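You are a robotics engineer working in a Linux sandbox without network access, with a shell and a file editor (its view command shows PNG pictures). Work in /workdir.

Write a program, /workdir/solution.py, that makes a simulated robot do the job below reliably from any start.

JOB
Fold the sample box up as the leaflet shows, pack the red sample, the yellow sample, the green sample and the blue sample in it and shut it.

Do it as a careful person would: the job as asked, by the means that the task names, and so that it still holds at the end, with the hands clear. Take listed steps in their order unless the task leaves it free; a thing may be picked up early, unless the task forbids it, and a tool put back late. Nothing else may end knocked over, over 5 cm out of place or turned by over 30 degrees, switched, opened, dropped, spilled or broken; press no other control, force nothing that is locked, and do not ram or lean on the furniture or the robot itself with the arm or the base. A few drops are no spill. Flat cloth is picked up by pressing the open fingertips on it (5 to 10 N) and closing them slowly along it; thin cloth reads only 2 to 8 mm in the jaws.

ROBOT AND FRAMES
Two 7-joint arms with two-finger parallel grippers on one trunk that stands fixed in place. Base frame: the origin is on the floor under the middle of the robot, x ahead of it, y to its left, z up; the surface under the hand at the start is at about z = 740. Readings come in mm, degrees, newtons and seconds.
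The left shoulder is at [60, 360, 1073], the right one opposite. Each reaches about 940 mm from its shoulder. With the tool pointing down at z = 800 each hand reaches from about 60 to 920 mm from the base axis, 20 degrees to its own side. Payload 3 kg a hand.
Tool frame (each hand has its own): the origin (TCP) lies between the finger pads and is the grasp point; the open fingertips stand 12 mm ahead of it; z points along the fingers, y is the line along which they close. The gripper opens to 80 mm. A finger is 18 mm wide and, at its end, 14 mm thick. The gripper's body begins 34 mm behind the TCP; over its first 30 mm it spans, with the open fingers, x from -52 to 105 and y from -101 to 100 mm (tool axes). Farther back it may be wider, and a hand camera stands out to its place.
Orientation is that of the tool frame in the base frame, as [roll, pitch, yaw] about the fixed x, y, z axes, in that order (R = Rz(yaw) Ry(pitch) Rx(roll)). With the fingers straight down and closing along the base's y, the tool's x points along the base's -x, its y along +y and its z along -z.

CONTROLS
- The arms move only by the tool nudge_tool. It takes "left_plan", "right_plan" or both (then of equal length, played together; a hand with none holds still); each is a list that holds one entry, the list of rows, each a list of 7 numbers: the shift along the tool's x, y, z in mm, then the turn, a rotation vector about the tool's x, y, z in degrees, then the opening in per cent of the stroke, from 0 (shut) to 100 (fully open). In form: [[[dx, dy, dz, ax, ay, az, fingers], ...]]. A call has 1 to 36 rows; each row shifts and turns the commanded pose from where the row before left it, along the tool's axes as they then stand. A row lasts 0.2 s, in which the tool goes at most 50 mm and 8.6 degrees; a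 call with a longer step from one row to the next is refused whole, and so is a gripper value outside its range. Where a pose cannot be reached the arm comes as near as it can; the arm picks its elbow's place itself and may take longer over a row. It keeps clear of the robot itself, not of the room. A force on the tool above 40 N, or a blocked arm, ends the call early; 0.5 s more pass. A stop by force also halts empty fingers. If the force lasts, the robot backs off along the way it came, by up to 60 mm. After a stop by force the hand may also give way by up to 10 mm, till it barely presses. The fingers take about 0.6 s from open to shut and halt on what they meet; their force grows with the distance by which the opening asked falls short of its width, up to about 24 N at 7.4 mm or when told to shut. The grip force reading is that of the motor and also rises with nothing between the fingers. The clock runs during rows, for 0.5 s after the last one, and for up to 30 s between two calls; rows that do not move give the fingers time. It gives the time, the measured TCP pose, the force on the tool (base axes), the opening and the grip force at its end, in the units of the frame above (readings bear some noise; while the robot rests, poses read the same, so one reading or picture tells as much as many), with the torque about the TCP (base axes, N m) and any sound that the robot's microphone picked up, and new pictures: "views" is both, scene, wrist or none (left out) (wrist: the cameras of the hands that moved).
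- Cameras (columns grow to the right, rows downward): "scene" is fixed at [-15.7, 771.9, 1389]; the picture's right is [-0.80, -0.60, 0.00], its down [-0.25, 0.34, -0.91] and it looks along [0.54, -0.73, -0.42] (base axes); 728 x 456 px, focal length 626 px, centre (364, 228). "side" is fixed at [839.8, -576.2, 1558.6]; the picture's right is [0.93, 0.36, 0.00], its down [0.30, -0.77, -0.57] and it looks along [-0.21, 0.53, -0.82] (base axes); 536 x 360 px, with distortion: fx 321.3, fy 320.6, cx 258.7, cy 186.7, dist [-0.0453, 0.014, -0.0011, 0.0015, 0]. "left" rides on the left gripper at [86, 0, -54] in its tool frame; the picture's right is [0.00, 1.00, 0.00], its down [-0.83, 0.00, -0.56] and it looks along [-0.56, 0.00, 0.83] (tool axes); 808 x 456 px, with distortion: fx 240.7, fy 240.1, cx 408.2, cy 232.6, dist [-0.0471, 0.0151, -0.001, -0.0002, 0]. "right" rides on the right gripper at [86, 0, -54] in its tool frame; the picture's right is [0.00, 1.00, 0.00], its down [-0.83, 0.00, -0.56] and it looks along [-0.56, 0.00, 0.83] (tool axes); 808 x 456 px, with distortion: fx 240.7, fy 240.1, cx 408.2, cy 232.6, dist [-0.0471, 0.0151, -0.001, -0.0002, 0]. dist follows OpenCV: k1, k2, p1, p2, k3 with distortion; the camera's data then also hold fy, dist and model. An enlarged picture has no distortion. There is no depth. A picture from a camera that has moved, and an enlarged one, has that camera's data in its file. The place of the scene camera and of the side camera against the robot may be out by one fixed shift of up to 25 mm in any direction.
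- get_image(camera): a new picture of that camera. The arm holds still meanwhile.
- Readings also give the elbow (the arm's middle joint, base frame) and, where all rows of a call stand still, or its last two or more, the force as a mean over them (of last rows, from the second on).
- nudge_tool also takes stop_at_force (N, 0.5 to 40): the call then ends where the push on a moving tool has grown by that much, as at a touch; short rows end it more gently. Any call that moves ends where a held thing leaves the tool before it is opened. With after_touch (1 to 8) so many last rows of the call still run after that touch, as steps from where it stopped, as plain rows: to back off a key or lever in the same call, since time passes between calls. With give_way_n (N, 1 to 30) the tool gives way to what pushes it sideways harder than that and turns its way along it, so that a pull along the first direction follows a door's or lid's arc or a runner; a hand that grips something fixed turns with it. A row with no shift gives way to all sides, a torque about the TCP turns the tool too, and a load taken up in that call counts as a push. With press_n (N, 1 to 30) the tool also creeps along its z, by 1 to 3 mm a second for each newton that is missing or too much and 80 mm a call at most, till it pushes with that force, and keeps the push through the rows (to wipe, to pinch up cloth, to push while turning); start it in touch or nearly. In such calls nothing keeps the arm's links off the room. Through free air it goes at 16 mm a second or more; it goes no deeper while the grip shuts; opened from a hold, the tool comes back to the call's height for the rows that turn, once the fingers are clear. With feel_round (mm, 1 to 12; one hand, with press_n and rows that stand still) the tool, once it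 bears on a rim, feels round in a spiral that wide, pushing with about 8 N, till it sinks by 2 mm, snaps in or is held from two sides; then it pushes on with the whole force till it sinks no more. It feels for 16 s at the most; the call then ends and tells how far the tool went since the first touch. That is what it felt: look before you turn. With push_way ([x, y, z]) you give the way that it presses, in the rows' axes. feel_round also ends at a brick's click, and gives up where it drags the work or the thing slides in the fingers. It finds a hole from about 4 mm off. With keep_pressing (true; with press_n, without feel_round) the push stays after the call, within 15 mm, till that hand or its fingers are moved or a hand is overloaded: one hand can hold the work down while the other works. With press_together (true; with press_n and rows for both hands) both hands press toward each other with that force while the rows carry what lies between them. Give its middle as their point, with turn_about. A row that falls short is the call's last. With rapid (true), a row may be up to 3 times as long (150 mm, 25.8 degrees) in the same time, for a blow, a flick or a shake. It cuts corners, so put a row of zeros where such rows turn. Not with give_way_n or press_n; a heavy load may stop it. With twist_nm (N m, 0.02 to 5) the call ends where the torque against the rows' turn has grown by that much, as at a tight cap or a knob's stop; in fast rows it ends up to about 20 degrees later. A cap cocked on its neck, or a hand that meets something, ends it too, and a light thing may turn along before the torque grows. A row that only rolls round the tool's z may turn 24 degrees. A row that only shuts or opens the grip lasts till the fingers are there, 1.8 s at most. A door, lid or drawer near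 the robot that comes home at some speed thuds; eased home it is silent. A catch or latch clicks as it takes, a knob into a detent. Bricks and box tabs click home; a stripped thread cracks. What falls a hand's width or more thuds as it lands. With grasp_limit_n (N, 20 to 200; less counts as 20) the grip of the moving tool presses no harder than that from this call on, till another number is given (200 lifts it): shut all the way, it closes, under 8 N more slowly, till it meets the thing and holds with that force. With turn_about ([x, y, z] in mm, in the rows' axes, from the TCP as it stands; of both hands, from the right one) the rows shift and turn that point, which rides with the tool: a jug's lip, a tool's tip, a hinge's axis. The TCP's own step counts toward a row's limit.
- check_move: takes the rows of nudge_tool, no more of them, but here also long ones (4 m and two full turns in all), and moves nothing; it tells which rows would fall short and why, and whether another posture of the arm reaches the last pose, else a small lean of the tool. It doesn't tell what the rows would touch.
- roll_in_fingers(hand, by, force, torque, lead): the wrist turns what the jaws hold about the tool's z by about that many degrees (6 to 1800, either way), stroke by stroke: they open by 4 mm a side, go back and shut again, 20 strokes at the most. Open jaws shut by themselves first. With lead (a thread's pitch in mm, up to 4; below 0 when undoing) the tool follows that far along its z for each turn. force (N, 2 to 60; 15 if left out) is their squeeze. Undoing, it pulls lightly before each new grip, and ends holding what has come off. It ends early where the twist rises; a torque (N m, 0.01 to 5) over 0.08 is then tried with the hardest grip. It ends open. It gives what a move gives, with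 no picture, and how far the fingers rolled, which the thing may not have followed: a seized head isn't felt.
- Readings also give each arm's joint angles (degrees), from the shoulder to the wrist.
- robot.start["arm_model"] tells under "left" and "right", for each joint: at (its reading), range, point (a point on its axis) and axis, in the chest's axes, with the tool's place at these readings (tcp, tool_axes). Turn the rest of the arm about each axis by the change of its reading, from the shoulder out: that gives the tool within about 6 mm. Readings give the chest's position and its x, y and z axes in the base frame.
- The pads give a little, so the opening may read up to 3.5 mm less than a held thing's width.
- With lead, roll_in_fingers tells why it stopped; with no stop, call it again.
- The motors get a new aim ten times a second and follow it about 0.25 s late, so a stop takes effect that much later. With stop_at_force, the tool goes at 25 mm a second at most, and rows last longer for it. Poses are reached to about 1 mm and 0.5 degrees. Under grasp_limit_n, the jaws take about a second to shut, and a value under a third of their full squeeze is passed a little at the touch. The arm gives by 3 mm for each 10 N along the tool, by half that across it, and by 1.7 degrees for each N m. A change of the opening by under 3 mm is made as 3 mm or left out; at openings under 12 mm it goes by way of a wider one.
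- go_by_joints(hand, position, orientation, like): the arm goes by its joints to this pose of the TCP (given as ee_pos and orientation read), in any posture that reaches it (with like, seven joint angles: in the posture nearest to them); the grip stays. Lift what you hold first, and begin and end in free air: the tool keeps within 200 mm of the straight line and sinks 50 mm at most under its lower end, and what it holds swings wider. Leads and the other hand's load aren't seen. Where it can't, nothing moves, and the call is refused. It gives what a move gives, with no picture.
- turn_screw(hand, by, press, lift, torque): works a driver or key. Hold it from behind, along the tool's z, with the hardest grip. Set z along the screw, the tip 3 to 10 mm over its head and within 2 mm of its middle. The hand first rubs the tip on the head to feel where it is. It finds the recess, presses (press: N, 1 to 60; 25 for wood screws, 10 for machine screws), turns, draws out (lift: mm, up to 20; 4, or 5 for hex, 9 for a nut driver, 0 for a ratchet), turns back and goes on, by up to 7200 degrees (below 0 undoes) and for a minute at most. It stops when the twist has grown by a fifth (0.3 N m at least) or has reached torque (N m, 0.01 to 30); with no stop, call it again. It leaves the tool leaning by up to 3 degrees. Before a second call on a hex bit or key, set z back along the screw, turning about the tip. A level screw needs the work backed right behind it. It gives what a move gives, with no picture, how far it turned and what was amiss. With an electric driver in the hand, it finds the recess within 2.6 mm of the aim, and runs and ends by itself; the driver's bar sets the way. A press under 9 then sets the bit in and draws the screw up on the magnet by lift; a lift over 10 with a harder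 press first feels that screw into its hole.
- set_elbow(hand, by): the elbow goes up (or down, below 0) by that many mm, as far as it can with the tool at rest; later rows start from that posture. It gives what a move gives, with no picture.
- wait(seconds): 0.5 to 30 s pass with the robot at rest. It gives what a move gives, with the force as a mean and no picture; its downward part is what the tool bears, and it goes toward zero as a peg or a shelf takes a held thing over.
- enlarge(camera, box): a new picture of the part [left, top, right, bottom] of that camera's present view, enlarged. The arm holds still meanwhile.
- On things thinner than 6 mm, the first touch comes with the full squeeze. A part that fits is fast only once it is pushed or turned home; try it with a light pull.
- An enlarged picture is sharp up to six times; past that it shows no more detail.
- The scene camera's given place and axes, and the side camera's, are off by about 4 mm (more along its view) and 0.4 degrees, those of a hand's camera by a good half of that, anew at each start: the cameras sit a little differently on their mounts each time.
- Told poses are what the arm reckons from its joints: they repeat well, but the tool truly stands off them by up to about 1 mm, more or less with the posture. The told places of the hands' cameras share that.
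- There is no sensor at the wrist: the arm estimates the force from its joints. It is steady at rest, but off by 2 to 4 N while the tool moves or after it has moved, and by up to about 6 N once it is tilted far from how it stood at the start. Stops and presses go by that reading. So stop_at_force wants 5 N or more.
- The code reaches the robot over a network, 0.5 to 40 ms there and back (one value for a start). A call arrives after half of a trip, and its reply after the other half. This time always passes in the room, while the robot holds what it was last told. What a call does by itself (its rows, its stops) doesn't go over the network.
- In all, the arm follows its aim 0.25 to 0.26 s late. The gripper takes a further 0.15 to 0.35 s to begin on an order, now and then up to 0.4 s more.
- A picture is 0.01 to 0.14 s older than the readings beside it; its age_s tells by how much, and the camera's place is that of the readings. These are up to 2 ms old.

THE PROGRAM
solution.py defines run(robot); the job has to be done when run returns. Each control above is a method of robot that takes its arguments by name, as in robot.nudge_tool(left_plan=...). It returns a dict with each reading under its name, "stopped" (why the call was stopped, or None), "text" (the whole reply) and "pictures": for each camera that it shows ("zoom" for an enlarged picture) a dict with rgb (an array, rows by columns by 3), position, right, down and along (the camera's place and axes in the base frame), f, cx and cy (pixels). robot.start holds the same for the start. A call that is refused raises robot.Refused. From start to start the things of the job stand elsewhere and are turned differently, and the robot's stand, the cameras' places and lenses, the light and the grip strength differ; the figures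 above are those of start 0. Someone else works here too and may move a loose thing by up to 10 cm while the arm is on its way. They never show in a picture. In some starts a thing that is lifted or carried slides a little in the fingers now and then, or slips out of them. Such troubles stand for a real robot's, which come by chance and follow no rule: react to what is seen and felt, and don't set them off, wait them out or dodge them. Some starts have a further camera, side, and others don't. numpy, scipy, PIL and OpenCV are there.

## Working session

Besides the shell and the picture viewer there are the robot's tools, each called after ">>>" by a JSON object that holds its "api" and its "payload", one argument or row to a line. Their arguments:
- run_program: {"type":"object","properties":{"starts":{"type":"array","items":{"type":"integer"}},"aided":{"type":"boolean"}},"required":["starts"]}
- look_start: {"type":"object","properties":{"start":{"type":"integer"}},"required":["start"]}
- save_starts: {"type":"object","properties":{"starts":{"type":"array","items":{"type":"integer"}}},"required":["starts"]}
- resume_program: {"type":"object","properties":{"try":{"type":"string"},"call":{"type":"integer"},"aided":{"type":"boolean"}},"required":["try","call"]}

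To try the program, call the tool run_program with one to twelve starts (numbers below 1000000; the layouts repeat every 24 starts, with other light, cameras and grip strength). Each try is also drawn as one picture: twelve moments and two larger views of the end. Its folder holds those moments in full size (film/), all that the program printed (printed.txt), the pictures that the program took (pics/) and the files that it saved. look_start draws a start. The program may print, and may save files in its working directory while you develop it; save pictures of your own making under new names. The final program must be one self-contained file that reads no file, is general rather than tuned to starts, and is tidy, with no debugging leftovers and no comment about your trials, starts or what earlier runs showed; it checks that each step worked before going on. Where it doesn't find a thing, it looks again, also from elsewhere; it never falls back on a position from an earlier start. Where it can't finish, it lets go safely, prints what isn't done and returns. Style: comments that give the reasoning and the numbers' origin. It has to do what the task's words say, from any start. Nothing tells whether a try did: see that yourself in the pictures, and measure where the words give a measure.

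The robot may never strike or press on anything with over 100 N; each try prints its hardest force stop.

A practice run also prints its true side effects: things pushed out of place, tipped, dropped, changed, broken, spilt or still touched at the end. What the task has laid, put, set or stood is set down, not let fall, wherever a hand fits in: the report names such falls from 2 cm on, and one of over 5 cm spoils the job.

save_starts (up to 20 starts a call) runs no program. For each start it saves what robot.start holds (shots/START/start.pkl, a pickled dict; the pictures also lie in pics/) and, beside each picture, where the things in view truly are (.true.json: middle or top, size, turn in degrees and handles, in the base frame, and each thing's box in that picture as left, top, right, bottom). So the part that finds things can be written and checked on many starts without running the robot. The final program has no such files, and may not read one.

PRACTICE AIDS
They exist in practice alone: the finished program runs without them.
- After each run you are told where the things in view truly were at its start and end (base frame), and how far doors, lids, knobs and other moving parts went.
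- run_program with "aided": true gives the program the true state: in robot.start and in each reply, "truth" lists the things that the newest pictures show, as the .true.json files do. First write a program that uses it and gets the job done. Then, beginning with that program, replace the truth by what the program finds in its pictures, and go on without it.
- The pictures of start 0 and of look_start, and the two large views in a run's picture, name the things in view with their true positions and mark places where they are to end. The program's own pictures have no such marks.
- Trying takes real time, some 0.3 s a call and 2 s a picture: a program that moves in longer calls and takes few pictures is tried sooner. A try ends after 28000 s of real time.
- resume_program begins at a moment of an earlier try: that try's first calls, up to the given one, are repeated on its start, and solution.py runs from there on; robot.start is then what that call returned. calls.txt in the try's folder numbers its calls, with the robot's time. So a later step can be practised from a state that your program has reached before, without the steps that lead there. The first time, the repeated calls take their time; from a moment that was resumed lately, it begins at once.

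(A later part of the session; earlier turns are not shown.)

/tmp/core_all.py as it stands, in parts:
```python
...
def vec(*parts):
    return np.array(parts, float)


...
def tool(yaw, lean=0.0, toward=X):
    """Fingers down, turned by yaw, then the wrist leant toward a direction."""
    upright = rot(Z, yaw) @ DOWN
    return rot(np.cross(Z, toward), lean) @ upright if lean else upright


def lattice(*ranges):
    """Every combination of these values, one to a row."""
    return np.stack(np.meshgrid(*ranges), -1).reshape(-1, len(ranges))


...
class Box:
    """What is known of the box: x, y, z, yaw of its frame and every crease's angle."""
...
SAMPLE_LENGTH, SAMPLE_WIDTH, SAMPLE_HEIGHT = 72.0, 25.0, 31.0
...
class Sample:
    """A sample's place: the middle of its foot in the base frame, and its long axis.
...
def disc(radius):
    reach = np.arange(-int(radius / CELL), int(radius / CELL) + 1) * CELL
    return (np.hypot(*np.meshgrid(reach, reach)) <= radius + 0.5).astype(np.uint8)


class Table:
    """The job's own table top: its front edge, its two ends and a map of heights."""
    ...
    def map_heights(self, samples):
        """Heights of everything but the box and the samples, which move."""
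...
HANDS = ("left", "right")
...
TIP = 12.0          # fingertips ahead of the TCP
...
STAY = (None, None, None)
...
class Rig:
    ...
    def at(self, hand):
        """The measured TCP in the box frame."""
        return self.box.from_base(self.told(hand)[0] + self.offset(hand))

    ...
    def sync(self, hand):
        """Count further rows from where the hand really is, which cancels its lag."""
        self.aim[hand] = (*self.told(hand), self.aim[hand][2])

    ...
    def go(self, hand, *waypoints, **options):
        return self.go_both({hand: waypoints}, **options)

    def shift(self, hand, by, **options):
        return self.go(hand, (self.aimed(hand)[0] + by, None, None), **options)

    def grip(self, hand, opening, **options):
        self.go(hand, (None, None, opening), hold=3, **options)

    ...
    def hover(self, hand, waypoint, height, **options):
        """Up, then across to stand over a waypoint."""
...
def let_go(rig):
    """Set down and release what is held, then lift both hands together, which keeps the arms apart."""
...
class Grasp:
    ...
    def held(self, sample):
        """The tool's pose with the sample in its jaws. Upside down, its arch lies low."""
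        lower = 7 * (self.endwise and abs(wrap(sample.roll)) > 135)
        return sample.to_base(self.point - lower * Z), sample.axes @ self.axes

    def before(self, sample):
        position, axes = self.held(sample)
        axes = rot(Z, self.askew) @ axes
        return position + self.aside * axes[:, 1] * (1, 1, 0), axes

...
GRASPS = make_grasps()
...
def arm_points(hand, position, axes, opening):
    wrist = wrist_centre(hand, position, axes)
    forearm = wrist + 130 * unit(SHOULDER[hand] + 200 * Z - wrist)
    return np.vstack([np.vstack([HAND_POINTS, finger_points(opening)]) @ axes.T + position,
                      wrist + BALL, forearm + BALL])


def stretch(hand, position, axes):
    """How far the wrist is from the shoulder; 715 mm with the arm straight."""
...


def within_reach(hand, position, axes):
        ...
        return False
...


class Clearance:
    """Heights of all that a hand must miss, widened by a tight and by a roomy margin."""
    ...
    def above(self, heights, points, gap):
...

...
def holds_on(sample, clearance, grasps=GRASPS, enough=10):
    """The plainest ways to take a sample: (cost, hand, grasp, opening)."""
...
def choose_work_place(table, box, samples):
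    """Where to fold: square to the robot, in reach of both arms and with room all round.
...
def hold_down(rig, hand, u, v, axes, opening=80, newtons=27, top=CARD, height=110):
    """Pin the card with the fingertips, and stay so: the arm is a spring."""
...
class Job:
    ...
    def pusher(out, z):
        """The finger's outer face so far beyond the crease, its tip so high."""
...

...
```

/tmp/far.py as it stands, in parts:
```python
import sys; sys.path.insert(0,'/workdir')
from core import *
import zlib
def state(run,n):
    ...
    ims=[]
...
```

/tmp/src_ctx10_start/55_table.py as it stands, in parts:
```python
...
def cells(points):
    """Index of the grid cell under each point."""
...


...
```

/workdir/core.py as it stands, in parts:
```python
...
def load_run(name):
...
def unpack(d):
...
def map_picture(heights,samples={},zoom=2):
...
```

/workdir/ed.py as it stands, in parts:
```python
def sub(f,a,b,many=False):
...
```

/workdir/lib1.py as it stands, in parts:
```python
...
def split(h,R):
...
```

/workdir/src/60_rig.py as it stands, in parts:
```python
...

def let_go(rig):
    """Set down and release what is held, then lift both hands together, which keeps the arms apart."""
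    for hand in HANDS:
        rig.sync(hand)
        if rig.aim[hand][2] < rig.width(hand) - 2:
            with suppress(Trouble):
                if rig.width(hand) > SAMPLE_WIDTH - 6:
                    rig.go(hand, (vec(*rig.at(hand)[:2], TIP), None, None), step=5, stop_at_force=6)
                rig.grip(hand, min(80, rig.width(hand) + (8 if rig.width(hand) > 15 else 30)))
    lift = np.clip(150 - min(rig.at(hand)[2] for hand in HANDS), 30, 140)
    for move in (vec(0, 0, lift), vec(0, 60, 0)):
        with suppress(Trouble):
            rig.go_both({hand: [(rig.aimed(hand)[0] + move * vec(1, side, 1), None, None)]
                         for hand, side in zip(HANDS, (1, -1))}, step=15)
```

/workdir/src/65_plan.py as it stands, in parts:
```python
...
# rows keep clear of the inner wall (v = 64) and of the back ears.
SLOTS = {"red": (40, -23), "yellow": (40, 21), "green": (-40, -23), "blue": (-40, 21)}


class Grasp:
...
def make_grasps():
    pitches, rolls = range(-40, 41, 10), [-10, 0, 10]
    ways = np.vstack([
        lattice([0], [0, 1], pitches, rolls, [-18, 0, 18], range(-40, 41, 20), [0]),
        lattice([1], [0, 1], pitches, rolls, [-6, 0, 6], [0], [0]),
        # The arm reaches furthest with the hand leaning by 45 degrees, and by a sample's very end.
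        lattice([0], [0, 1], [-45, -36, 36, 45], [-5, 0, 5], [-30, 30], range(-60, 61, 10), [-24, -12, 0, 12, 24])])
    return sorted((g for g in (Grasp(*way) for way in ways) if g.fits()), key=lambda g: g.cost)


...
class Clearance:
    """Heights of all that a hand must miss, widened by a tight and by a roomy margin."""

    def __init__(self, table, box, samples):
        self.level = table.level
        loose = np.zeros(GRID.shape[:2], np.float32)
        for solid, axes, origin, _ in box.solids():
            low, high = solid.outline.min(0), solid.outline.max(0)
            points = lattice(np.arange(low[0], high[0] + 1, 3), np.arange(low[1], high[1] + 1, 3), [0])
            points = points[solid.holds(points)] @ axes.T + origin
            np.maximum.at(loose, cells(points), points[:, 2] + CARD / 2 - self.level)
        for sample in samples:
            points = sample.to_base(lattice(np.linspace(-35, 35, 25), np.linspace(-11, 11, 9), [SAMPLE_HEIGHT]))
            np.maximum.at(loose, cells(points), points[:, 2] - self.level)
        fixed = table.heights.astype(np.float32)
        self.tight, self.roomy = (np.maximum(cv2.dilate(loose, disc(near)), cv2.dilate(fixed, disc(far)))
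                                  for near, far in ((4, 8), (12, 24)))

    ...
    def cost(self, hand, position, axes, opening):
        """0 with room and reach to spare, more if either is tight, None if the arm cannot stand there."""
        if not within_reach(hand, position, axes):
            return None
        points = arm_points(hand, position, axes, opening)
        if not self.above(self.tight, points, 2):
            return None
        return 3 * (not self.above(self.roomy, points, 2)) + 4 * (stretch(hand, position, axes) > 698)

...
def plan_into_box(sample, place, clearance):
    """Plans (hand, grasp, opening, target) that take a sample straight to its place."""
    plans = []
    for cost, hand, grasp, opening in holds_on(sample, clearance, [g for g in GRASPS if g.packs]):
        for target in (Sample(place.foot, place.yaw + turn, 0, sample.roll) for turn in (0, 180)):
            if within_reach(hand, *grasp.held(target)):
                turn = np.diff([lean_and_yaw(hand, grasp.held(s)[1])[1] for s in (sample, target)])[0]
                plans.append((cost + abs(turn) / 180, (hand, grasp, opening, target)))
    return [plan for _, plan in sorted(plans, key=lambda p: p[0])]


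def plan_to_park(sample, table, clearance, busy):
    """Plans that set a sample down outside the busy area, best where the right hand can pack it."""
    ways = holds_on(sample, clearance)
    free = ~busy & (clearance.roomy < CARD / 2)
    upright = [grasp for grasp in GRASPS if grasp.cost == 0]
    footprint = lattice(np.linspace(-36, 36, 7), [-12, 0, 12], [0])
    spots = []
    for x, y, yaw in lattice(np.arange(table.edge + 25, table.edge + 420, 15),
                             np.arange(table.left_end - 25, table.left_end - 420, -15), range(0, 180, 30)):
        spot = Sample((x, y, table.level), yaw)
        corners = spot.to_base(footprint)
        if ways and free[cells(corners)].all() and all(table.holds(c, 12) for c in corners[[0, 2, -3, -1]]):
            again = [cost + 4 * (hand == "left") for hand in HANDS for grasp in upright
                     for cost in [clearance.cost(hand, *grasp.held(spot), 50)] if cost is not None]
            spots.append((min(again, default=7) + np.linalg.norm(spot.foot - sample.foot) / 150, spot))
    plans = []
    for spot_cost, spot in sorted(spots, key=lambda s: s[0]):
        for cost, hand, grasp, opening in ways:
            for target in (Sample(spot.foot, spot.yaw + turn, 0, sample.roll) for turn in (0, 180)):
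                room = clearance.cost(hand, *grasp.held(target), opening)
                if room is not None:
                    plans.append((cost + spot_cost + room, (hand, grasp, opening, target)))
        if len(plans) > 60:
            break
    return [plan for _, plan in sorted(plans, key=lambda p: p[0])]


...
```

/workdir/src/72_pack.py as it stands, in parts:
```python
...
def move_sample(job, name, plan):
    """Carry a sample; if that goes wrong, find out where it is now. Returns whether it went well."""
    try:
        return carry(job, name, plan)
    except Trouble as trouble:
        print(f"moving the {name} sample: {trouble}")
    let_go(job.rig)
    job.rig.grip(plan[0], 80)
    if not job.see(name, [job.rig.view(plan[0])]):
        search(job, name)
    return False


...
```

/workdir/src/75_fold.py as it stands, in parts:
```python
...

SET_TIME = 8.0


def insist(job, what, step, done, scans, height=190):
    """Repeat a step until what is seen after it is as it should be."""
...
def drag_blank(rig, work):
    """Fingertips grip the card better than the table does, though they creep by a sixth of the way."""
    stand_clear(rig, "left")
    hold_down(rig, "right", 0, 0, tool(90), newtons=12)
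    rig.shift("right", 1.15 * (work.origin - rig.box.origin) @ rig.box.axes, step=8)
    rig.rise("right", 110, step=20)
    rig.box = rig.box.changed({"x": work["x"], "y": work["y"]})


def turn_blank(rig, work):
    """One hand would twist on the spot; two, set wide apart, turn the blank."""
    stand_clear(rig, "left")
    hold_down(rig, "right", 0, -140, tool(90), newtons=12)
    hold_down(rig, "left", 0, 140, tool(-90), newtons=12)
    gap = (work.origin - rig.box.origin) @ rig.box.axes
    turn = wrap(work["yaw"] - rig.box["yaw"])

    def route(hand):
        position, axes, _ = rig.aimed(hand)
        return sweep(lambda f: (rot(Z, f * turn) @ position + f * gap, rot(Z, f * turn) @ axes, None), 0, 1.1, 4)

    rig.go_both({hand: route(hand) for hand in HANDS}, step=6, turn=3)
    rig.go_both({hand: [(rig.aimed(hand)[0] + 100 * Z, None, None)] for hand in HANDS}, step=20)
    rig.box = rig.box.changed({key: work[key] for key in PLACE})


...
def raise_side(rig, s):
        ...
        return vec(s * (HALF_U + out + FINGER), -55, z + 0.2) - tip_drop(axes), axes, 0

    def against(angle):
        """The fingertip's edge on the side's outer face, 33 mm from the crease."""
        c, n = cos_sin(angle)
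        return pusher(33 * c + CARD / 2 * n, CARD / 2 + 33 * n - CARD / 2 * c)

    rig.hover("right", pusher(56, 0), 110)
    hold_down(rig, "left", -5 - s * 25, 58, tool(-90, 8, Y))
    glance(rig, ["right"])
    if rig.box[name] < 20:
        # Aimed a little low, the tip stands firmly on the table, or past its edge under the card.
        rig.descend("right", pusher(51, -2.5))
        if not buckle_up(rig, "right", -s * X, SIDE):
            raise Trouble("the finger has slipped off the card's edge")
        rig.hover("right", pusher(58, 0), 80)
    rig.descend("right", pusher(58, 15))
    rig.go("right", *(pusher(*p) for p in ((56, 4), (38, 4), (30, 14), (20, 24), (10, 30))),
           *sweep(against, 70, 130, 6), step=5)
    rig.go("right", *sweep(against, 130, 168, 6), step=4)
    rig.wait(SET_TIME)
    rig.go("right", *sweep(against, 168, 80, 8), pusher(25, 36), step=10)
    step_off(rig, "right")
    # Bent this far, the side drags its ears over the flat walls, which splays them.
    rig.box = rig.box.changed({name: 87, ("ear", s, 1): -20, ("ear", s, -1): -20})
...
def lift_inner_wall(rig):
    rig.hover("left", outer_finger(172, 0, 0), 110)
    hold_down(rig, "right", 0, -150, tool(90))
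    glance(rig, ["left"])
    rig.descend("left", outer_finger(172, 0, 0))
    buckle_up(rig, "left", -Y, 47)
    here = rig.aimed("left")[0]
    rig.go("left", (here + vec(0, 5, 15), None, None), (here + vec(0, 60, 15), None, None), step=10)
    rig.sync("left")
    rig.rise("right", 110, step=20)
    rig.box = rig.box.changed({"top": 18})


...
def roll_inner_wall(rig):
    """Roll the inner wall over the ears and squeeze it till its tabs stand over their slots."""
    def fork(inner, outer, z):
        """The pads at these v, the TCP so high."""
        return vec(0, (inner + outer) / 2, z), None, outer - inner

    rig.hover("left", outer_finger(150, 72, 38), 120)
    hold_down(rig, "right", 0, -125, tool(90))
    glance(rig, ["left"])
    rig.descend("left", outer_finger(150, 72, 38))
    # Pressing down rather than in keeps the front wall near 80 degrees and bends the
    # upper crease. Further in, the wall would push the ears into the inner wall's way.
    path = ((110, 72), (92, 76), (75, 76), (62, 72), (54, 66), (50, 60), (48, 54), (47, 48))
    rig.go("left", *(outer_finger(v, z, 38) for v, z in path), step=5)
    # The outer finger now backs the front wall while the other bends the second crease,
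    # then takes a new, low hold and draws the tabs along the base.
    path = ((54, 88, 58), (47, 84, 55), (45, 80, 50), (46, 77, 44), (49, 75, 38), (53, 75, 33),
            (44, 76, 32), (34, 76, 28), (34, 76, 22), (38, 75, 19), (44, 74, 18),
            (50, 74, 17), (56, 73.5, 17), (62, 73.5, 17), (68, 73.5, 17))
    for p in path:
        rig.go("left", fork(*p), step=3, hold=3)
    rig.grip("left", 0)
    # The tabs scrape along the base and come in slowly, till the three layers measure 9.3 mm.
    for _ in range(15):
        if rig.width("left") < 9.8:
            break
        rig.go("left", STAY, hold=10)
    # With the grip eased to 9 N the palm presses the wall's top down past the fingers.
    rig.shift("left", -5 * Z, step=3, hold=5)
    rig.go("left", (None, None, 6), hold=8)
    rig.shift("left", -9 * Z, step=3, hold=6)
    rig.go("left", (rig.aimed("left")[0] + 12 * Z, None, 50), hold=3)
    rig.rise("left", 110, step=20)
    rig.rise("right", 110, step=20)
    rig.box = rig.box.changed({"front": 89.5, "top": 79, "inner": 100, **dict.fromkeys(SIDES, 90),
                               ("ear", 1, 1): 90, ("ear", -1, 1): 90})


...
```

```bash
cd /workdir; cat > /tmp/p5.py <<'EOF'
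import sys; sys.path.insert(0,'/workdir')
from ed import *
sub('75','''            (44, 76, 32), (34, 76, 28), (34, 76, 22), (38, 75, 19), (44, 74, 18),
''','''            (44, 76, 32), (34, 76, 28), (34, 76, 25), (38, 75, 22), (44, 74, 18),
''')
sub('75','''    # The tabs scrape along the base and come in slowly, till the three layers measure 9.3 mm.
    for _ in range(15):
        if rig.width("left") < 9.8:
            break
        rig.go("left", STAY, hold=10)
''','''    # The tabs scrape along the base and come in slowly, till the three layers measure 9.3 mm.
    # If the jaws stall, the wall's end has caught on the pad, and opening a little frees it.
    for _ in range(25):
        width = rig.width("left")
        if width < 9.8:
            break
        rig.go("left", STAY, hold=10)
        if rig.width("left") > width - 0.15:
            rig.grip("left", width + 5)
            rig.grip("left", 0)
''')
sub('75','''SET_TIME = 8.0
''','''SET_TIME = 8.0
# A pinning hand leans a little, away from the other: fingertips that lie dead flat on card judder.
PIN = {"left": tool(-90, 8, Y), "right": tool(90, 8, -Y)}
''')
sub('75','hold_down(rig, "right", 0, 0, tool(90), newtons=12)','hold_down(rig, "right", 0, 0, PIN["right"], newtons=12)')
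sub('75','hold_down(rig, "right", 0, -140, tool(90), newtons=12)','hold_down(rig, "right", 0, -140, PIN["right"], newtons=12)')
sub('75','hold_down(rig, "left", 0, 140, tool(-90), newtons=12)','hold_down(rig, "left", 0, 140, PIN["left"], newtons=12)')
sub('75','hold_down(rig, "left", -5 - s * 25, 58, tool(-90, 8, Y))','hold_down(rig, "left", -5 - s * 25, 58, PIN["left"])')
sub('75','hold_down(rig, "right", 0, -150, tool(90))','hold_down(rig, "right", 0, -150, PIN["right"])')
sub('75','hold_down(rig, "right", 0, -125, tool(90))','hold_down(rig, "right", 0, -135, PIN["right"])')
sub('80','tool(-90, 8, Y))','PIN["left"])',many=True)
sub('75','''        rig.hover("right", pusher(58, 0), 80)
''','''        rig.shift("right", vec(s * 12, 0, 4), step=5)  # rising at once, the finger would lift the blank
        rig.hover("right", pusher(58, 0), 80)
''')
sub('60','''    for hand in HANDS:
        rig.sync(hand)
        if rig.aim[hand][2] < rig.width(hand) - 2:
            with suppress(Trouble):
                if rig.width(hand) > SAMPLE_WIDTH - 6:
                    rig.go(hand, (vec(*rig.at(hand)[:2], TIP), None, None), step=5, stop_at_force=6)
                rig.grip(hand, min(80, rig.width(hand) + (8 if rig.width(hand) > 15 else 30)))
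''','''    for hand in HANDS:
        rig.sync(hand)
        width = rig.width(hand)
        with suppress(Trouble):
            if hand == carrier:
                if rig.aim[hand][2] == 0 and width > SAMPLE_WIDTH - 9:
                    rig.go(hand, (vec(*rig.at(hand)[:2], TIP), None, None), step=5, stop_at_force=6)
                rig.grip(hand, min(80, width + 8))
            elif 1 < width < 45:  # folded card springs open in the jaws and would hang on
                rig.grip(hand, width + 30)
''')
sub('60','def let_go(rig):','def let_go(rig, carrier=None):')
sub('72','    let_go(job.rig)\n    job.rig.grip(plan[0], 80)','    let_go(job.rig, carrier=plan[0])\n    job.rig.grip(plan[0], 80)')
EOF
python3 /tmp/p5.py; cat > /tmp/far5.py <<'EOF'
from far import *
D,t,box,S=state('079_start12',577); T=D['T']['yellow sample']
print(S['yellow'].foot,S['yellow'].yaw,T['centre'],T['yaw'],t.edge,t.left_end,{k:(v['centre'],v.get('size'),v['yaw']) for k,v in D['T'].items() if 'leaf' in k})
cv2.imwrite('/tmp/a.png',map_picture(t.heights,S,3))
s=Sample((*T['centre'][:2],740),T['yaw']); c=Clearance(t,box,[v for k,v in S.items() if k!='yellow']); out=[]
for g in GRASPS:
  for h in HANDS:
    p,a=g.before(s); st=stretch(h,p,a)
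    if st>712: continue
    pts=arm_points(h,p,a,g.openings[-1]); gap=(pts[:,2]-740-c.tight[cells(pts)])
    out.append((int((gap<2).sum()),h,round(st),g.point.tolist(),int(g.endwise),int(g.askew),int(g.aside),a[:,2].round(2).tolist(),bool(within_reach(h,p,a)),((pts[gap<2][:2]-p)@a).round().tolist(),pts[gap<2][:1].round().tolist()))
for o in sorted(out)[:8]: print('  ',o)
EOF
cd /tmp; python3 far5.py; cat /workdir/src/55_table.py
```

```text
[ 894.19 -138.13  739.6 ] 31.0 [895.0, -137.0, 755.0] -149.0 504.0 36.0 {'leaflet': ([931.0, -406.0, 873.0], [420.0, 193.0, 265.0], -89.0)}
   (1, 'right', 705, [30.0, 0.0, 20.0], 0, -60, -24, [0.62, -0.34, -0.71], True, [[24.0, 80.0, -34.0]], [[836.0, -198.0, 801.0]])
   (3, 'right', 711, [30.0, 0.0, 20.0], 0, -60, -24, [0.51, -0.28, -0.81], False, [[24.0, 70.0, -34.0], [24.0, 80.0, -34.0]], [[846.0, -192.0, 802.0]])
   (4, 'right', 696, [30.0, 0.0, 20.0], 0, -60, -24, [0.66, -0.27, -0.7], True, [[24.0, 70.0, -34.0], [12.0, 80.0, -34.0]], [[842.0, -193.0, 797.0]])
   (6, 'right', 698, [30.0, 0.0, 20.0], 0, -50, -24, [0.56, -0.19, -0.81], True, [[12.0, 70.0, -34.0], [24.0, 70.0, -34.0]], [[845.0, -193.0, 795.0]])
   (6, 'right', 711, [30.0, 0.0, 20.0], 0, -60, 24, [0.51, -0.28, -0.81], False, [[-24.0, -80.0, -34.0], [-24.0, -70.0, -34.0]], [[842.0, -201.0, 802.0]])
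   (7, 'right', 687, [30.0, 0.0, 20.0], 0, -40, -24, [0.68, -0.2, -0.7], True, [[12.0, 70.0, -34.0], [24.0, 70.0, -34.0]], [[845.0, -192.0, 797.0]])
   (8, 'right', 686, [30.0, 0.0, 20.0], 0, -50, -24, [0.69, -0.15, -0.7], True, [[12.0, 70.0, -34.0], [24.0, 70.0, -34.0]], [[841.0, -194.0, 788.0]])
   (9, 'right', 688, [30.0, 0.0, 20.0], 0, -60, -12, [0.66, -0.27, -0.7], True, [[24.0, 60.0, -34.0], [24.0, 70.0, -34.0]], [[841.0, -195.0, 797.0]])
# ---------------------------------------------------------------------------
# The table: where it is bare, and how high the things on it may stand
# ---------------------------------------------------------------------------

CELL = 4.0
GRID_X, GRID_Y = np.arange(240, 1140, CELL), np.arange(-860, 660, CELL)
GRID = np.stack(np.meshgrid(GRID_X, GRID_Y, indexing="ij"), -1)


def cells(points):
    """Index of the grid cell under each point."""
    index = np.round((np.asarray(points)[..., :2] - GRID[0, 0]) / CELL).astype(int)
    return np.clip(index[..., 0], 0, len(GRID_X) - 1), np.clip(index[..., 1], 0, len(GRID_Y) - 1)


def disc(radius):
    reach = np.arange(-int(radius / CELL), int(radius / CELL) + 1) * CELL
    return (np.hypot(*np.meshgrid(reach, reach)) <= radius + 0.5).astype(np.uint8)


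class Table:
    """The job's own table top: its front edge, its two ends and a map of heights."""

    def __init__(self, views, box):
        self.views, self.level = views, box["z"]
        self.ground = np.dstack([GRID, np.full(GRID.shape[:2], self.level)])
        self.seen = [v.sees(self.ground.reshape(-1, 3)).reshape(GRID.shape[:2]) for v in views]
        self.colours = [lookup(cv2.GaussianBlur(v.colour, (0, 0), 1.0), v.project(self.ground)) for v in views]
        flat = box.from_base(self.ground.reshape(-1, 3)) * vec(1, 1, 0)
        blank = in_blank(flat).reshape(GRID.shape[:2])
        self.blank = ndimage.binary_dilation(blank, disc(12))
        # What lies round the blank is mostly table, which gives the table's colour.
        self.own = self.like(ndimage.binary_dilation(blank, disc(28)) & ~self.blank)
        middle = np.abs(GRID_Y - box["y"]) < 300
        first = GRID_X[self.own.argmax(0)][middle & self.own.any(0)]
        self.edge = np.percentile(first, 30)
        # Across the table, the top runs on for as long as a fifth of a 200 mm band is bare.
        band = (GRID_X > self.edge + 40) & (GRID_X < self.edge + 240)
        runs = ndimage.label((self.own | self.blank)[band].mean(0) > 0.2)[0]
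        along = GRID_Y[runs == runs[cells(box.origin)[1]]]
        self.right_end, self.left_end = along[0], along[-1]
        self.heights = None

    def like(self, patch):
        """Cells that some view shows in this patch's tint; shade changes only the brightness."""
        tints = [np.log((c[..., [0, 2]] + 0.01) / (c[..., [1]] + 0.01)) for c in self.colours]
        known = [t[patch & seen] for t, seen in zip(tints, self.seen)]
        if not sum(len(k) for k in known):
            return np.zeros_like(patch)
        tint = np.median(np.concatenate(known), 0)
        return np.any([ndimage.binary_opening(seen & (np.linalg.norm(t - tint, axis=2) < 0.055)
                                              & (c[..., 1] > 0.35), np.ones((2, 2)))
                       for t, c, seen in zip(tints, self.colours, self.seen)], 0)

    def holds(self, point, margin=0.0):
        return point[0] > self.edge + margin and self.right_end + margin < point[1] < self.left_end - margin

    def map_heights(self, samples):
        """Heights of everything but the box and the samples, which move."""
        x, y = GRID[..., 0], GRID[..., 1]
        beyond = self.like((y > self.left_end + 12) & (y < self.left_end + 28)
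                           & (x > self.edge) & (x < self.edge + 300))
        bare = self.own | self.blank | (beyond & (y > self.left_end)) | (np.abs(y - self.left_end - 2) < 12)
        bare |= (x < self.edge + 10) & (y < self.left_end)  # in front of the table there is only floor
        for view, seen in zip(self.views, self.seen):
            hidden = np.zeros(view.pale.shape, np.uint8)
            for sample in samples:
                cv2.fillConvexPoly(hidden, np.round(sample.outline(view, 1.3)).astype(np.int32), 1)
            bare |= seen & (lookup(hidden, view.project(self.ground)) > 0) & (y < self.left_end + 20)
        taken = ndimage.binary_opening(~bare, np.ones((3, 3)))
        # The samples' shadows leave specks.
        specks = ndimage.label(taken)[0]
        beside = np.any([np.linalg.norm(GRID - sample.foot[:2], axis=2) < 70 for sample in samples], 0)
        for label in np.unique(specks[beside & taken]):
            if np.sum(specks == label) * CELL ** 2 < 1200:
                taken[specks == label] = False
        # Tools and trays get 120 mm. Whatever hides the table for more than 160 mm is
        # taken for a leaflet: it leans back by 36 degrees and overhangs its stand.
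        self.heights = 120.0 * taken
        for j in range(len(GRID_Y)):
            for run, in ndimage.find_objects(ndimage.label(taken[:, j] & (GRID_X > self.edge + 60))[0]):
                if (run.stop - run.start) * CELL > 160 and GRID_Y[j] > self.right_end:
                    behind = GRID_X[run.start:] - GRID_X[run.start]
                    self.heights[run.start:, j] = np.minimum(15 + 1.4 * behind, 290)
                    break
```

View /tmp/a.png

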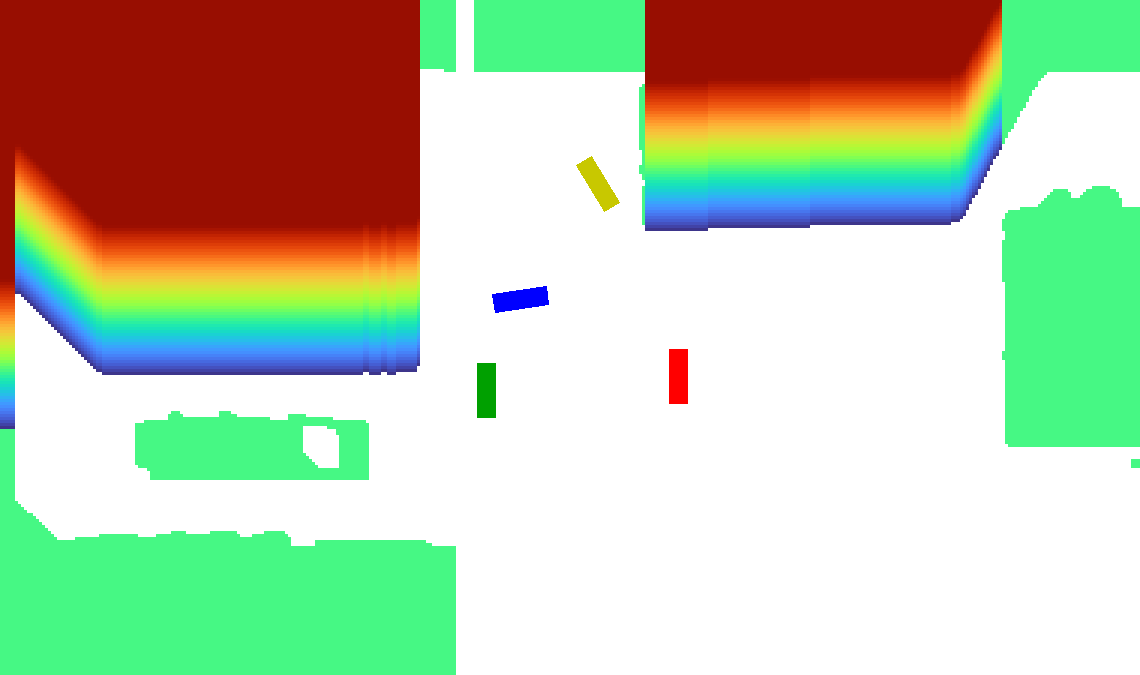

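View /workdir/runs/079_start12/film/11_1388s.png

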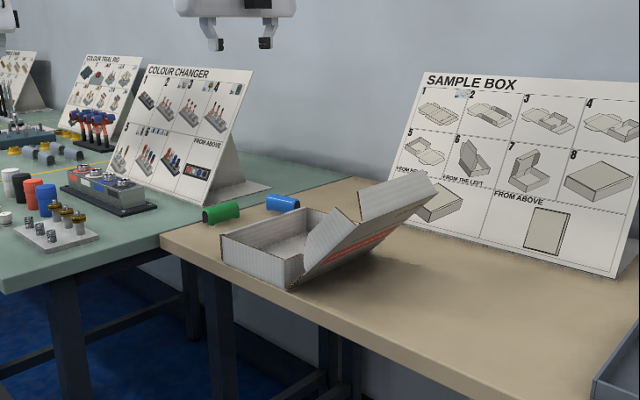

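```bash
cd /workdir; cat > /tmp/p6.py <<'EOF'
import sys; sys.path.insert(0,'/workdir')
from ed import *
sub('55','''        self.heights = 120.0 * taken
        for j''','''        slope = np.zeros(taken.shape)
        for j''')
sub('55','''                    self.heights[run.start:, j] = np.minimum(15 + 1.4 * behind, 290)
                    break''','''                    slope[run.start:, j] = np.minimum(15 + 1.4 * behind, 290)
                    break
        fringe = ndimage.grey_dilation(slope, size=(1, 5))  # a leaflet's ragged side
        self.heights = np.where(slope > 0, slope, taken * np.where(fringe > 0, fringe, 120))''')
EOF
python3 /tmp/p6.py; cat core.py | tail -15; cat > /workdir/reach.py <<'EOF'
"""offline: for each run given, remap the table and list the plainest grasp of every sample where it first lay"""
import sys,glob,zlib; from core import *
for d in sorted(sum((glob.glob(f'/workdir/runs/{a}*') for a in sys.argv[1:]),[])):
    run=d.split('/')[-1]; D=load_run(run); E=D['extra'].get('table')
    if not E: continue
    box=Box(E['box']); t=Table([unpack(v) for v in E['views']],box); S={k:Sample(*v) for k,v in E['samples'].items()}; t.map_heights(S.values())
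    work=choose_work_place(t,box,S.values()); out=[]
    for k,s in S.items():
        w=holds_on(s,Clearance(t,work,[o for n,o in S.items() if n!=k])); alone=''
        if not w: w=holds_on(s,Clearance(t,work,[])); alone='*'
        if not w or w[0][0]>8 or alone: out.append(f"{k}{alone}({s.foot[0]:.0f},{s.foot[1]:.0f}) n{len(w)} "+' '.join(f'{c:.0f}{h[0]}/{g.askew},{g.aside}' for c,h,g,o in w[:3]))
    print(run,*out)
EOF
python3 reach.py 073 079
```

```text
def load_run(name):
    return pickle.load(open(glob.glob(f'/workdir/runs/{name}*/data.pkl')[0],'rb'))
def unpack(d):
    rgb=cv2.imdecode(d['png'],1); a=d['told_axes']
    pic=dict(rgb=rgb,position=d['told_eye'],right=a[:,0],down=a[:,1],along=a[:,2],f=d['focal'][0],fy=d['focal'][1],cx=d['centre'][0],cy=d['centre'][1],dist=d['dist'])
    return View(pic,d['mount'].copy(),*d['handposes'])
def map_picture(heights,samples={},zoom=2):
    im=cv2.applyColorMap(np.clip(heights*.85,0,255).astype(np.uint8),cv2.COLORMAP_TURBO); im[heights==0]=255
    im=cv2.resize(im,None,fx=zoom,fy=zoom,interpolation=0)
    for k,s in samples.items():
        s=s if isinstance(s,Sample) else Sample(*s)
        q=((s.to_base([(-36,-12,0),(36,-12,0),(36,12,0),(-36,12,0)])[:,:2]-GRID[0,0])/CELL*zoom)[:,::-1].round().astype(np.int32)
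        cv2.fillConvexPoly(im,q,dict(red=(0,0,255),yellow=(0,200,200),green=(0,160,0),blue=(255,0,0))[k])
    return im[::-1,::-1].copy()
073_start11
073_start13
073_start16 yellow(896,55) n1 22l/50,24 blue(837,65) n10 11l/0,0 11l/0,0 11l/0,0
073_start2
073_start4 blue(921,169) n8 13l/-50,-12 14l/-30,-12 15l/-40,-12
073_start6
079_start12 yellow(894,-138) n2 18r/-50,-24 24r/-60,-24
079_start14
079_start15
079_start17
079_start18 yellow(830,71) n10 11l/0,0 11l/0,0 11l/0,0
079_start19 green(830,18) n10 8l/0,0 10l/0,0 10l/0,0
079_start20 blue(754,34) n1 13l/0,0
079_start3
079_start5
079_start7
079_start8 blue(870,38) n2 17l/-40,-24 18l/-50,-24
079_start9
```

```bash
cd /workdir; cat > /tmp/p7.py <<'EOF'
import sys; sys.path.insert(0,'/workdir')
from ed import *
sub('65','''        lattice([0], [0, 1], [-45, -36, 36, 45], [-5, 0, 5], [-30, 30], range(-60, 61, 10), [-24, -12, 0, 12, 24])])''',
'''        lattice([0], [0, 1], [-46, -39, -32, 32, 39, 46], [-6, 0, 6], [-30, 30], range(-60, 61, 10),
                range(-24, 25, 12))])''')
sub('65','"""Heights of all that a hand must miss, widened by a tight and by a roomy margin."""','"""Heights of all that a hand must miss, widened by a bare, a tight and a roomy margin."""')
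sub('65','''        self.tight, self.roomy = (np.maximum(cv2.dilate(loose, disc(near)), cv2.dilate(fixed, disc(far)))
                                  for near, far in ((4, 8), (12, 24)))''','''        self.bare, self.tight, self.roomy = (np.maximum(cv2.dilate(loose, disc(near)), cv2.dilate(fixed, disc(far)))
                                             for near, far in ((4, 0), (4, 8), (12, 24)))''')
sub('65','''        if not self.above(self.tight, points, 2):
            return None
        return 3 * (not self.above(self.roomy, points, 2)) + 4 * (stretch(hand, position, axes) > 698)''',
'''        if not self.above(self.bare, points, 2):
            return None
        return (LAST_RESORT * (not self.above(self.tight, points, 2)) + 3 * (not self.above(self.roomy, points, 2))
                + 4 * (stretch(hand, position, axes) > 698))''')
sub('65','''"green": (-40, -23), "blue": (-40, 21)}
''','''"green": (-40, -23), "blue": (-40, 21)}
LAST_RESORT = 25  # a cost above that of the most awkward grasp
''')
sub('65','''            if within_reach(hand, *grasp.held(target)):
                turn''','''            if cost < LAST_RESORT and within_reach(hand, *grasp.held(target)):
                turn''')
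sub('65','''                if room is not None:
''','''                if room is not None and room < LAST_RESORT:
''')
EOF
python3 /tmp/p7.py; time python3 reach.py 073_start16 073_start4 079_start12 079_start8 079_start20; ./build.py; cp -r src /tmp/src_ctx11_a
```

```text
073_start16 yellow*(896,55) n3 24l/60,24 46l/40,24 47l/50,24 blue(837,65) n10 11l/0,0 11l/0,0 11l/0,0
073_start4 blue(921,169) n10 13l/-50,-12 14l/-50,-12 14l/-30,-12
079_start12 yellow(894,-138) n5 18r/-50,-24 24r/-60,-24 41r/-50,-12
079_start20 blue(754,34) n6 13l/0,0 16r/-60,24 18r/-60,-24
079_start8 blue(870,38) n7 17l/-40,-24 18l/-50,-24 42l/0,0
2365 lines
real	0m9.433s
user	0m12.377s
sys	0m0.351s
```

>>> {"api": "run_program", "payload": {
  "starts": [29,32,36,44,22,1,10,21,23,35,37,40],
  "aided": true
}}

```text
start 29: the program ran to its end; ended at 1598 s after 737 calls; force stops 1, the hardest at 192 N; side effects: none; picture: runs/081_start29/film.png
truly, at the start (base frame, mm): sample box middle [679.0, -192.0, 741.0], turned -170.0 degrees; red sample middle [829.0, -5.0, 755.0], turned -24.0 degrees; sample box inside top [679.0, -193.0, 743.0], turned -170.0 degrees; yellow sample middle [731.0, 60.0, 755.0], turned 165.0 degrees; green sample middle [731.0, 161.0, 755.0], turned -9.0 degrees; blue sample middle [842.0, 92.0, 755.0], turned -96.0 degrees; sample box right back ear middle [583.0, -304.0, 741.0], turned to 0.0 degrees (shut 90.0, open 0.0); sample box right lid wing middle [609.0, -393.0, 741.0], turned to 0.0 degrees (shut 90.0, open 0.0); sample box right side middle [567.0, -211.0, 741.0], turned to 0.0 degrees (shut 90.0, open 0.0); sample box back wall middle [695.0, -285.0, 741.0], turned to -0.0 degrees (shut 90.0, open 0.0); sample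 box lid middle [711.0, -372.0, 741.0], turned to -0.0 degrees (shut 90.0, open 0.0); piston needle middle [447.0, 260.0, 772.0], turned 90.0 degrees; sample box right front ear middle [550.0, -116.0, 741.0], turned to -0.0 degrees (shut 90.0, open 0.0); piston needle middle [447.0, 310.0, 772.0], turned 90.0 degrees; sample box lid flap middle [725.0, -456.0, 741.0], turned to 0.0 degrees (shut 90.0, open 0.0); piston needle middle [447.0, 360.0, 772.0], turned 90.0 degrees
truly, at the end (base frame, mm): sample box middle [620.0, -178.0, 741.0], turned -180.0 degrees; red sample middle [665.0, -214.0, 758.0], turned 8.0 degrees; sample box inside top [620.0, -179.0, 743.0], turned -180.0 degrees; yellow sample middle [656.0, -156.0, 758.0], turned -179.0 degrees; green sample middle [580.0, -202.0, 758.0], turned 1.0 degrees; blue sample middle [578.0, -155.0, 758.0], turned 1.0 degrees; sample box lid middle [620.0, -185.0, 785.0], turned to 93.8 degrees (shut 90.0, open 0.0); sample box back wall middle [620.0, -250.0, 764.0], turned to 87.4 degrees (shut 90.0, open 0.0); sample box right back ear middle [554.0, -246.0, 764.0], turned to 90.2 degrees (shut 90.0, open 0.0); sample box right lid wing middle [534.0, -183.0, 768.0], turned to 95.0 degrees (shut 90.0, open 0.0); sample box wall top middle [619.0, -109.0, 787.0], turned to 81.2 degrees (shut 90.0, open 0.0); sample box right side middle [528.0, -178.0, 764.0], turned to 90.0 degrees (shut 90.0, open 0.0); sample box left back ear middle [686.0, -245.0, 764.0], turned to 90.4 degrees (shut 90.0, open 0.0); sample box left lid wing middle [705.0, -182.0, 768.0], turned to 94.8 degrees (shut 90.0, open 0.0); sample box lid flap middle [619.0, -117.0, 766.0], turned to 85.8 degrees (shut 90.0, open 0.0); sample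 box inner wall middle [619.0, -113.0, 765.0], turned to 97.8 degrees (shut 90.0, open 0.0)
truly, parts that move: sample box right back ear turns from 90 (shut) to 0 (open) degrees: 0 at the start, -43.4 to 165.9 on the way, 90.2 at the end; sample box right lid wing turns from 90 (shut) to 0 (open) degrees: 0 at the start, 0 to 160 on the way, 95 at the end; sample box right side turns from 90 (shut) to 0 (open) degrees: 0 at the start, -1.5 to 150.4 on the way, 90 at the end; sample box back wall turns from 90 (shut) to 0 (open) degrees: -0 at the start, -1.2 to 90.6 on the way, 87.4 at the end; sample box lid turns from 90 (shut) to 0 (open) degrees: -0 at the start, -3 to 93.8 on the way, 93.8 at the end; sample box right front ear turns from 90 (shut) to 0 (open) degrees: -0 at the start, -43.5 to 150 on the way, 89.6 at the end; sample box lid flap turns from 90 (shut) to 0 (open) degrees: 0 at the start, 0 to 129.3 on the way, 85.8 at the end; sample box inner wall turns from 90 (shut) to 0 (open) degrees: 0 at the start, -0.6 to 107.8 on the way, 97.8 at the end

start 32: the program ran to its end; ended at 1494 s after 711 calls; force stops 0; side effects: none; picture: runs/081_start32/film.png
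truly, at the start (base frame, mm): sample box middle [650.0, -245.0, 741.0], turned -169.0 degrees; red sample middle [660.0, 96.0, 755.0], turned 15.0 degrees; sample box inside top [650.0, -247.0, 743.0], turned -169.0 degrees; yellow sample middle [591.0, -15.0, 755.0], turned -133.0 degrees; green sample middle [753.0, -14.0, 755.0], turned -131.0 degrees; blue sample middle [871.0, 40.0, 755.0], turned 45.0 degrees; sample box right back ear middle [555.0, -358.0, 741.0], turned to 0.0 degrees (shut 90.0, open 0.0); sample box right lid wing middle [582.0, -447.0, 741.0], turned to 0.0 degrees (shut 90.0, open 0.0); sample box right side middle [538.0, -266.0, 741.0], turned to 0.0 degrees (shut 90.0, open 0.0); sample box back wall middle [667.0, -338.0, 741.0], turned to -0.0 degrees (shut 90.0, open 0.0); sample box lid middle [684.0, -425.0, 741.0], turned to -0.0 degrees (shut 90.0, open 0.0); piston needle middle [397.0, 210.0, 772.0], turned 90.0 degrees; piston needle middle [397.0, 260.0, 772.0], turned 90.0 degrees; sample box right front ear middle [520.0, -171.0, 741.0], turned to -0.0 degrees (shut 90.0, open 0.0); sample box lid flap middle [699.0, -508.0, 741.0], turned to 0.0 degrees (shut 90.0, open 0.0); piston needle middle [397.0, 310.0, 772.0], turned 90.0 degrees
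truly, at the end (base frame, mm): sample box middle [595.0, -186.0, 741.0], turned -179.0 degrees; red sample middle [634.0, -210.0, 758.0], turned 0.0 degrees; sample box inside top [595.0, -188.0, 743.0], turned -179.0 degrees; yellow sample middle [637.0, -164.0, 758.0], turned 180.0 degrees; green sample middle [556.0, -215.0, 758.0], turned -178.0 degrees; blue sample middle [559.0, -164.0, 758.0], turned 0.0 degrees; sample box lid middle [595.0, -193.0, 785.0], turned to 93.8 degrees (shut 90.0, open 0.0); sample box back wall middle [595.0, -259.0, 764.0], turned to 87.3 degrees (shut 90.0, open 0.0); sample box right back ear middle [529.0, -255.0, 764.0], turned to 89.4 degrees (shut 90.0, open 0.0); sample box right lid wing middle [510.0, -191.0, 768.0], turned to 96.6 degrees (shut 90.0, open 0.0); sample box wall top middle [594.0, -118.0, 787.0], turned to 80.7 degrees (shut 90.0, open 0.0); sample box right side middle [503.0, -187.0, 764.0], turned to 89.9 degrees (shut 90.0, open 0.0); sample box left back ear middle [662.0, -254.0, 764.0], turned to 89.5 degrees (shut 90.0, open 0.0); sample box left lid wing middle [680.0, -190.0, 768.0], turned to 95.6 degrees (shut 90.0, open 0.0); sample box lid flap middle [594.0, -126.0, 766.0], turned to 85.8 degrees (shut 90.0, open 0.0); sample box inner wall middle [594.0, -121.0, 765.0], turned to 98.3 degrees (shut 90.0, open 0.0)
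truly, parts that move: sample box right back ear turns from 90 (shut) to 0 (open) degrees: 0 at the start, -46.5 to 164.9 on the way, 89.4 at the end; sample box right lid wing turns from 90 (shut) to 0 (open) degrees: 0 at the start, 0 to 162.5 on the way, 96.6 at the end; sample box right side turns from 90 (shut) to 0 (open) degrees: 0 at the start, -1.9 to 151.2 on the way, 89.9 at the end; sample box back wall turns from 90 (shut) to 0 (open) degrees: -0 at the start, -0.6 to 90.6 on the way, 87.3 at the end; sample box lid turns from 90 (shut) to 0 (open) degrees: -0 at the start, -2.8 to 93.8 on the way, 93.8 at the end; sample box right front ear turns from 90 (shut) to 0 (open) degrees: -0 at the start, -46.6 to 150.4 on the way, 89.6 at the end; sample box lid flap turns from 90 (shut) to 0 (open) degrees: 0 at the start, 0 to 130.1 on the way, 85.8 at the end; sample box front wall turns from 90 (shut) to 0 (open) degrees: -0 at the start, -0 to 90.5 on the way, 89.4 at the end

start 36: the program ran to its end; ended at 1521 s after 700 calls; force stops 0; side effects: none; picture: runs/081_start36/film.png
truly, at the start (base frame, mm): sample box middle [664.0, -276.0, 741.0], turned 178.0 degrees; red sample middle [569.0, -59.0, 755.0], turned 75.0 degrees; sample box inside top [664.0, -277.0, 743.0], turned 178.0 degrees; yellow sample middle [895.0, -137.0, 755.0], turned -149.0 degrees; green sample middle [636.0, -44.0, 755.0], turned -105.0 degrees; blue sample middle [739.0, -36.0, 755.0], turned 98.0 degrees; leaflet middle [737.0, 310.0, 873.0], turned -90.0 degrees; sample box right side middle [550.0, -272.0, 741.0], turned to 0.0 degrees (shut 90.0, open 0.0); sample box right back ear middle [547.0, -365.0, 741.0], turned to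 0.0 degrees (shut 90.0, open 0.0); sample box right front ear middle [554.0, -175.0, 741.0], turned to -0.0 degrees (shut 90.0, open 0.0); piston needle middle [397.0, 160.0, 772.0], turned 90.0 degrees; piston needle middle [397.0, 110.0, 772.0], turned 90.0 degrees; piston needle middle [397.0, 210.0, 772.0], turned 90.0 degrees; blue bonnet middle [413.0, 290.0, 770.0], turned 90.0 degrees; sample box right lid wing middle [554.0, -458.0, 741.0], turned to 0.0 degrees (shut 90.0, open 0.0); sample box back wall middle [661.0, -370.0, 741.0], turned to -0.0 degrees (shut 90.0, open 0.0)
truly, at the end (base frame, mm): sample box middle [597.0, -228.0, 741.0], turned -180.0 degrees; red sample middle [638.0, -254.0, 758.0], turned 1.0 degrees; sample box inside top [597.0, -230.0, 743.0], turned -180.0 degrees; yellow sample middle [634.0, -209.0, 758.0], turned -179.0 degrees; green sample middle [560.0, -266.0, 758.0], turned -175.0 degrees; blue sample middle [553.0, -208.0, 758.0], turned -180.0 degrees; sample box lid middle [597.0, -235.0, 784.0], turned to 94.7 degrees (shut 90.0, open 0.0); sample box back wall middle [597.0, -301.0, 764.0], turned to 87.4 degrees (shut 90.0, open 0.0); sample box right back ear middle [531.0, -297.0, 764.0], turned to 89.4 degrees (shut 90.0, open 0.0); sample box right lid wing middle [511.0, -233.0, 767.0], turned to 95.3 degrees (shut 90.0, open 0.0); sample box wall top middle [596.0, -160.0, 787.0], turned to 85.3 degrees (shut 90.0, open 0.0); sample box left back ear middle [663.0, -297.0, 764.0], turned to 89.4 degrees (shut 90.0, open 0.0); sample box right side middle [505.0, -229.0, 764.0], turned to 90.3 degrees (shut 90.0, open 0.0); sample box left lid wing middle [682.0, -233.0, 767.0], turned to 96.1 degrees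 (shut 90.0, open 0.0); sample box lid flap middle [596.0, -168.0, 763.0], turned to 84.9 degrees (shut 90.0, open 0.0); sample box inner wall middle [596.0, -164.0, 765.0], turned to 93.8 degrees (shut 90.0, open 0.0)
truly, parts that move: sample box right side turns from 90 (shut) to 0 (open) degrees: 0 at the start, 0 to 152.7 on the way, 90.3 at the end; sample box right back ear turns from 90 (shut) to 0 (open) degrees: 0 at the start, -52 to 166.9 on the way, 89.4 at the end; sample box right front ear turns from 90 (shut) to 0 (open) degrees: -0 at the start, -52 to 152.5 on the way, 89.6 at the end; sample box right lid wing turns from 90 (shut) to 0 (open) degrees: 0 at the start, 0 to 160.4 on the way, 95.3 at the end; sample box back wall turns from 90 (shut) to 0 (open) degrees: -0 at the start, -2.7 to 90.6 on the way, 87.4 at the end; sample box lid turns from 90 (shut) to 0 (open) degrees: 0 at the start, -3.7 to 94.7 on the way, 94.7 at the end; sample box left back ear turns from 90 (shut) to 0 (open) degrees: 0 at the start, -64.8 to 167.6 on the way, 89.4 at the end; sample box left side turns from 90 (shut) to 0 (open) degrees: 0 at the start, 0 to 156.6 on the way, 90.4 at the end

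start 44: the program ran to its end; ended at 1528 s after 720 calls; force stops 0; side effects: none; picture: runs/081_start44/film.png
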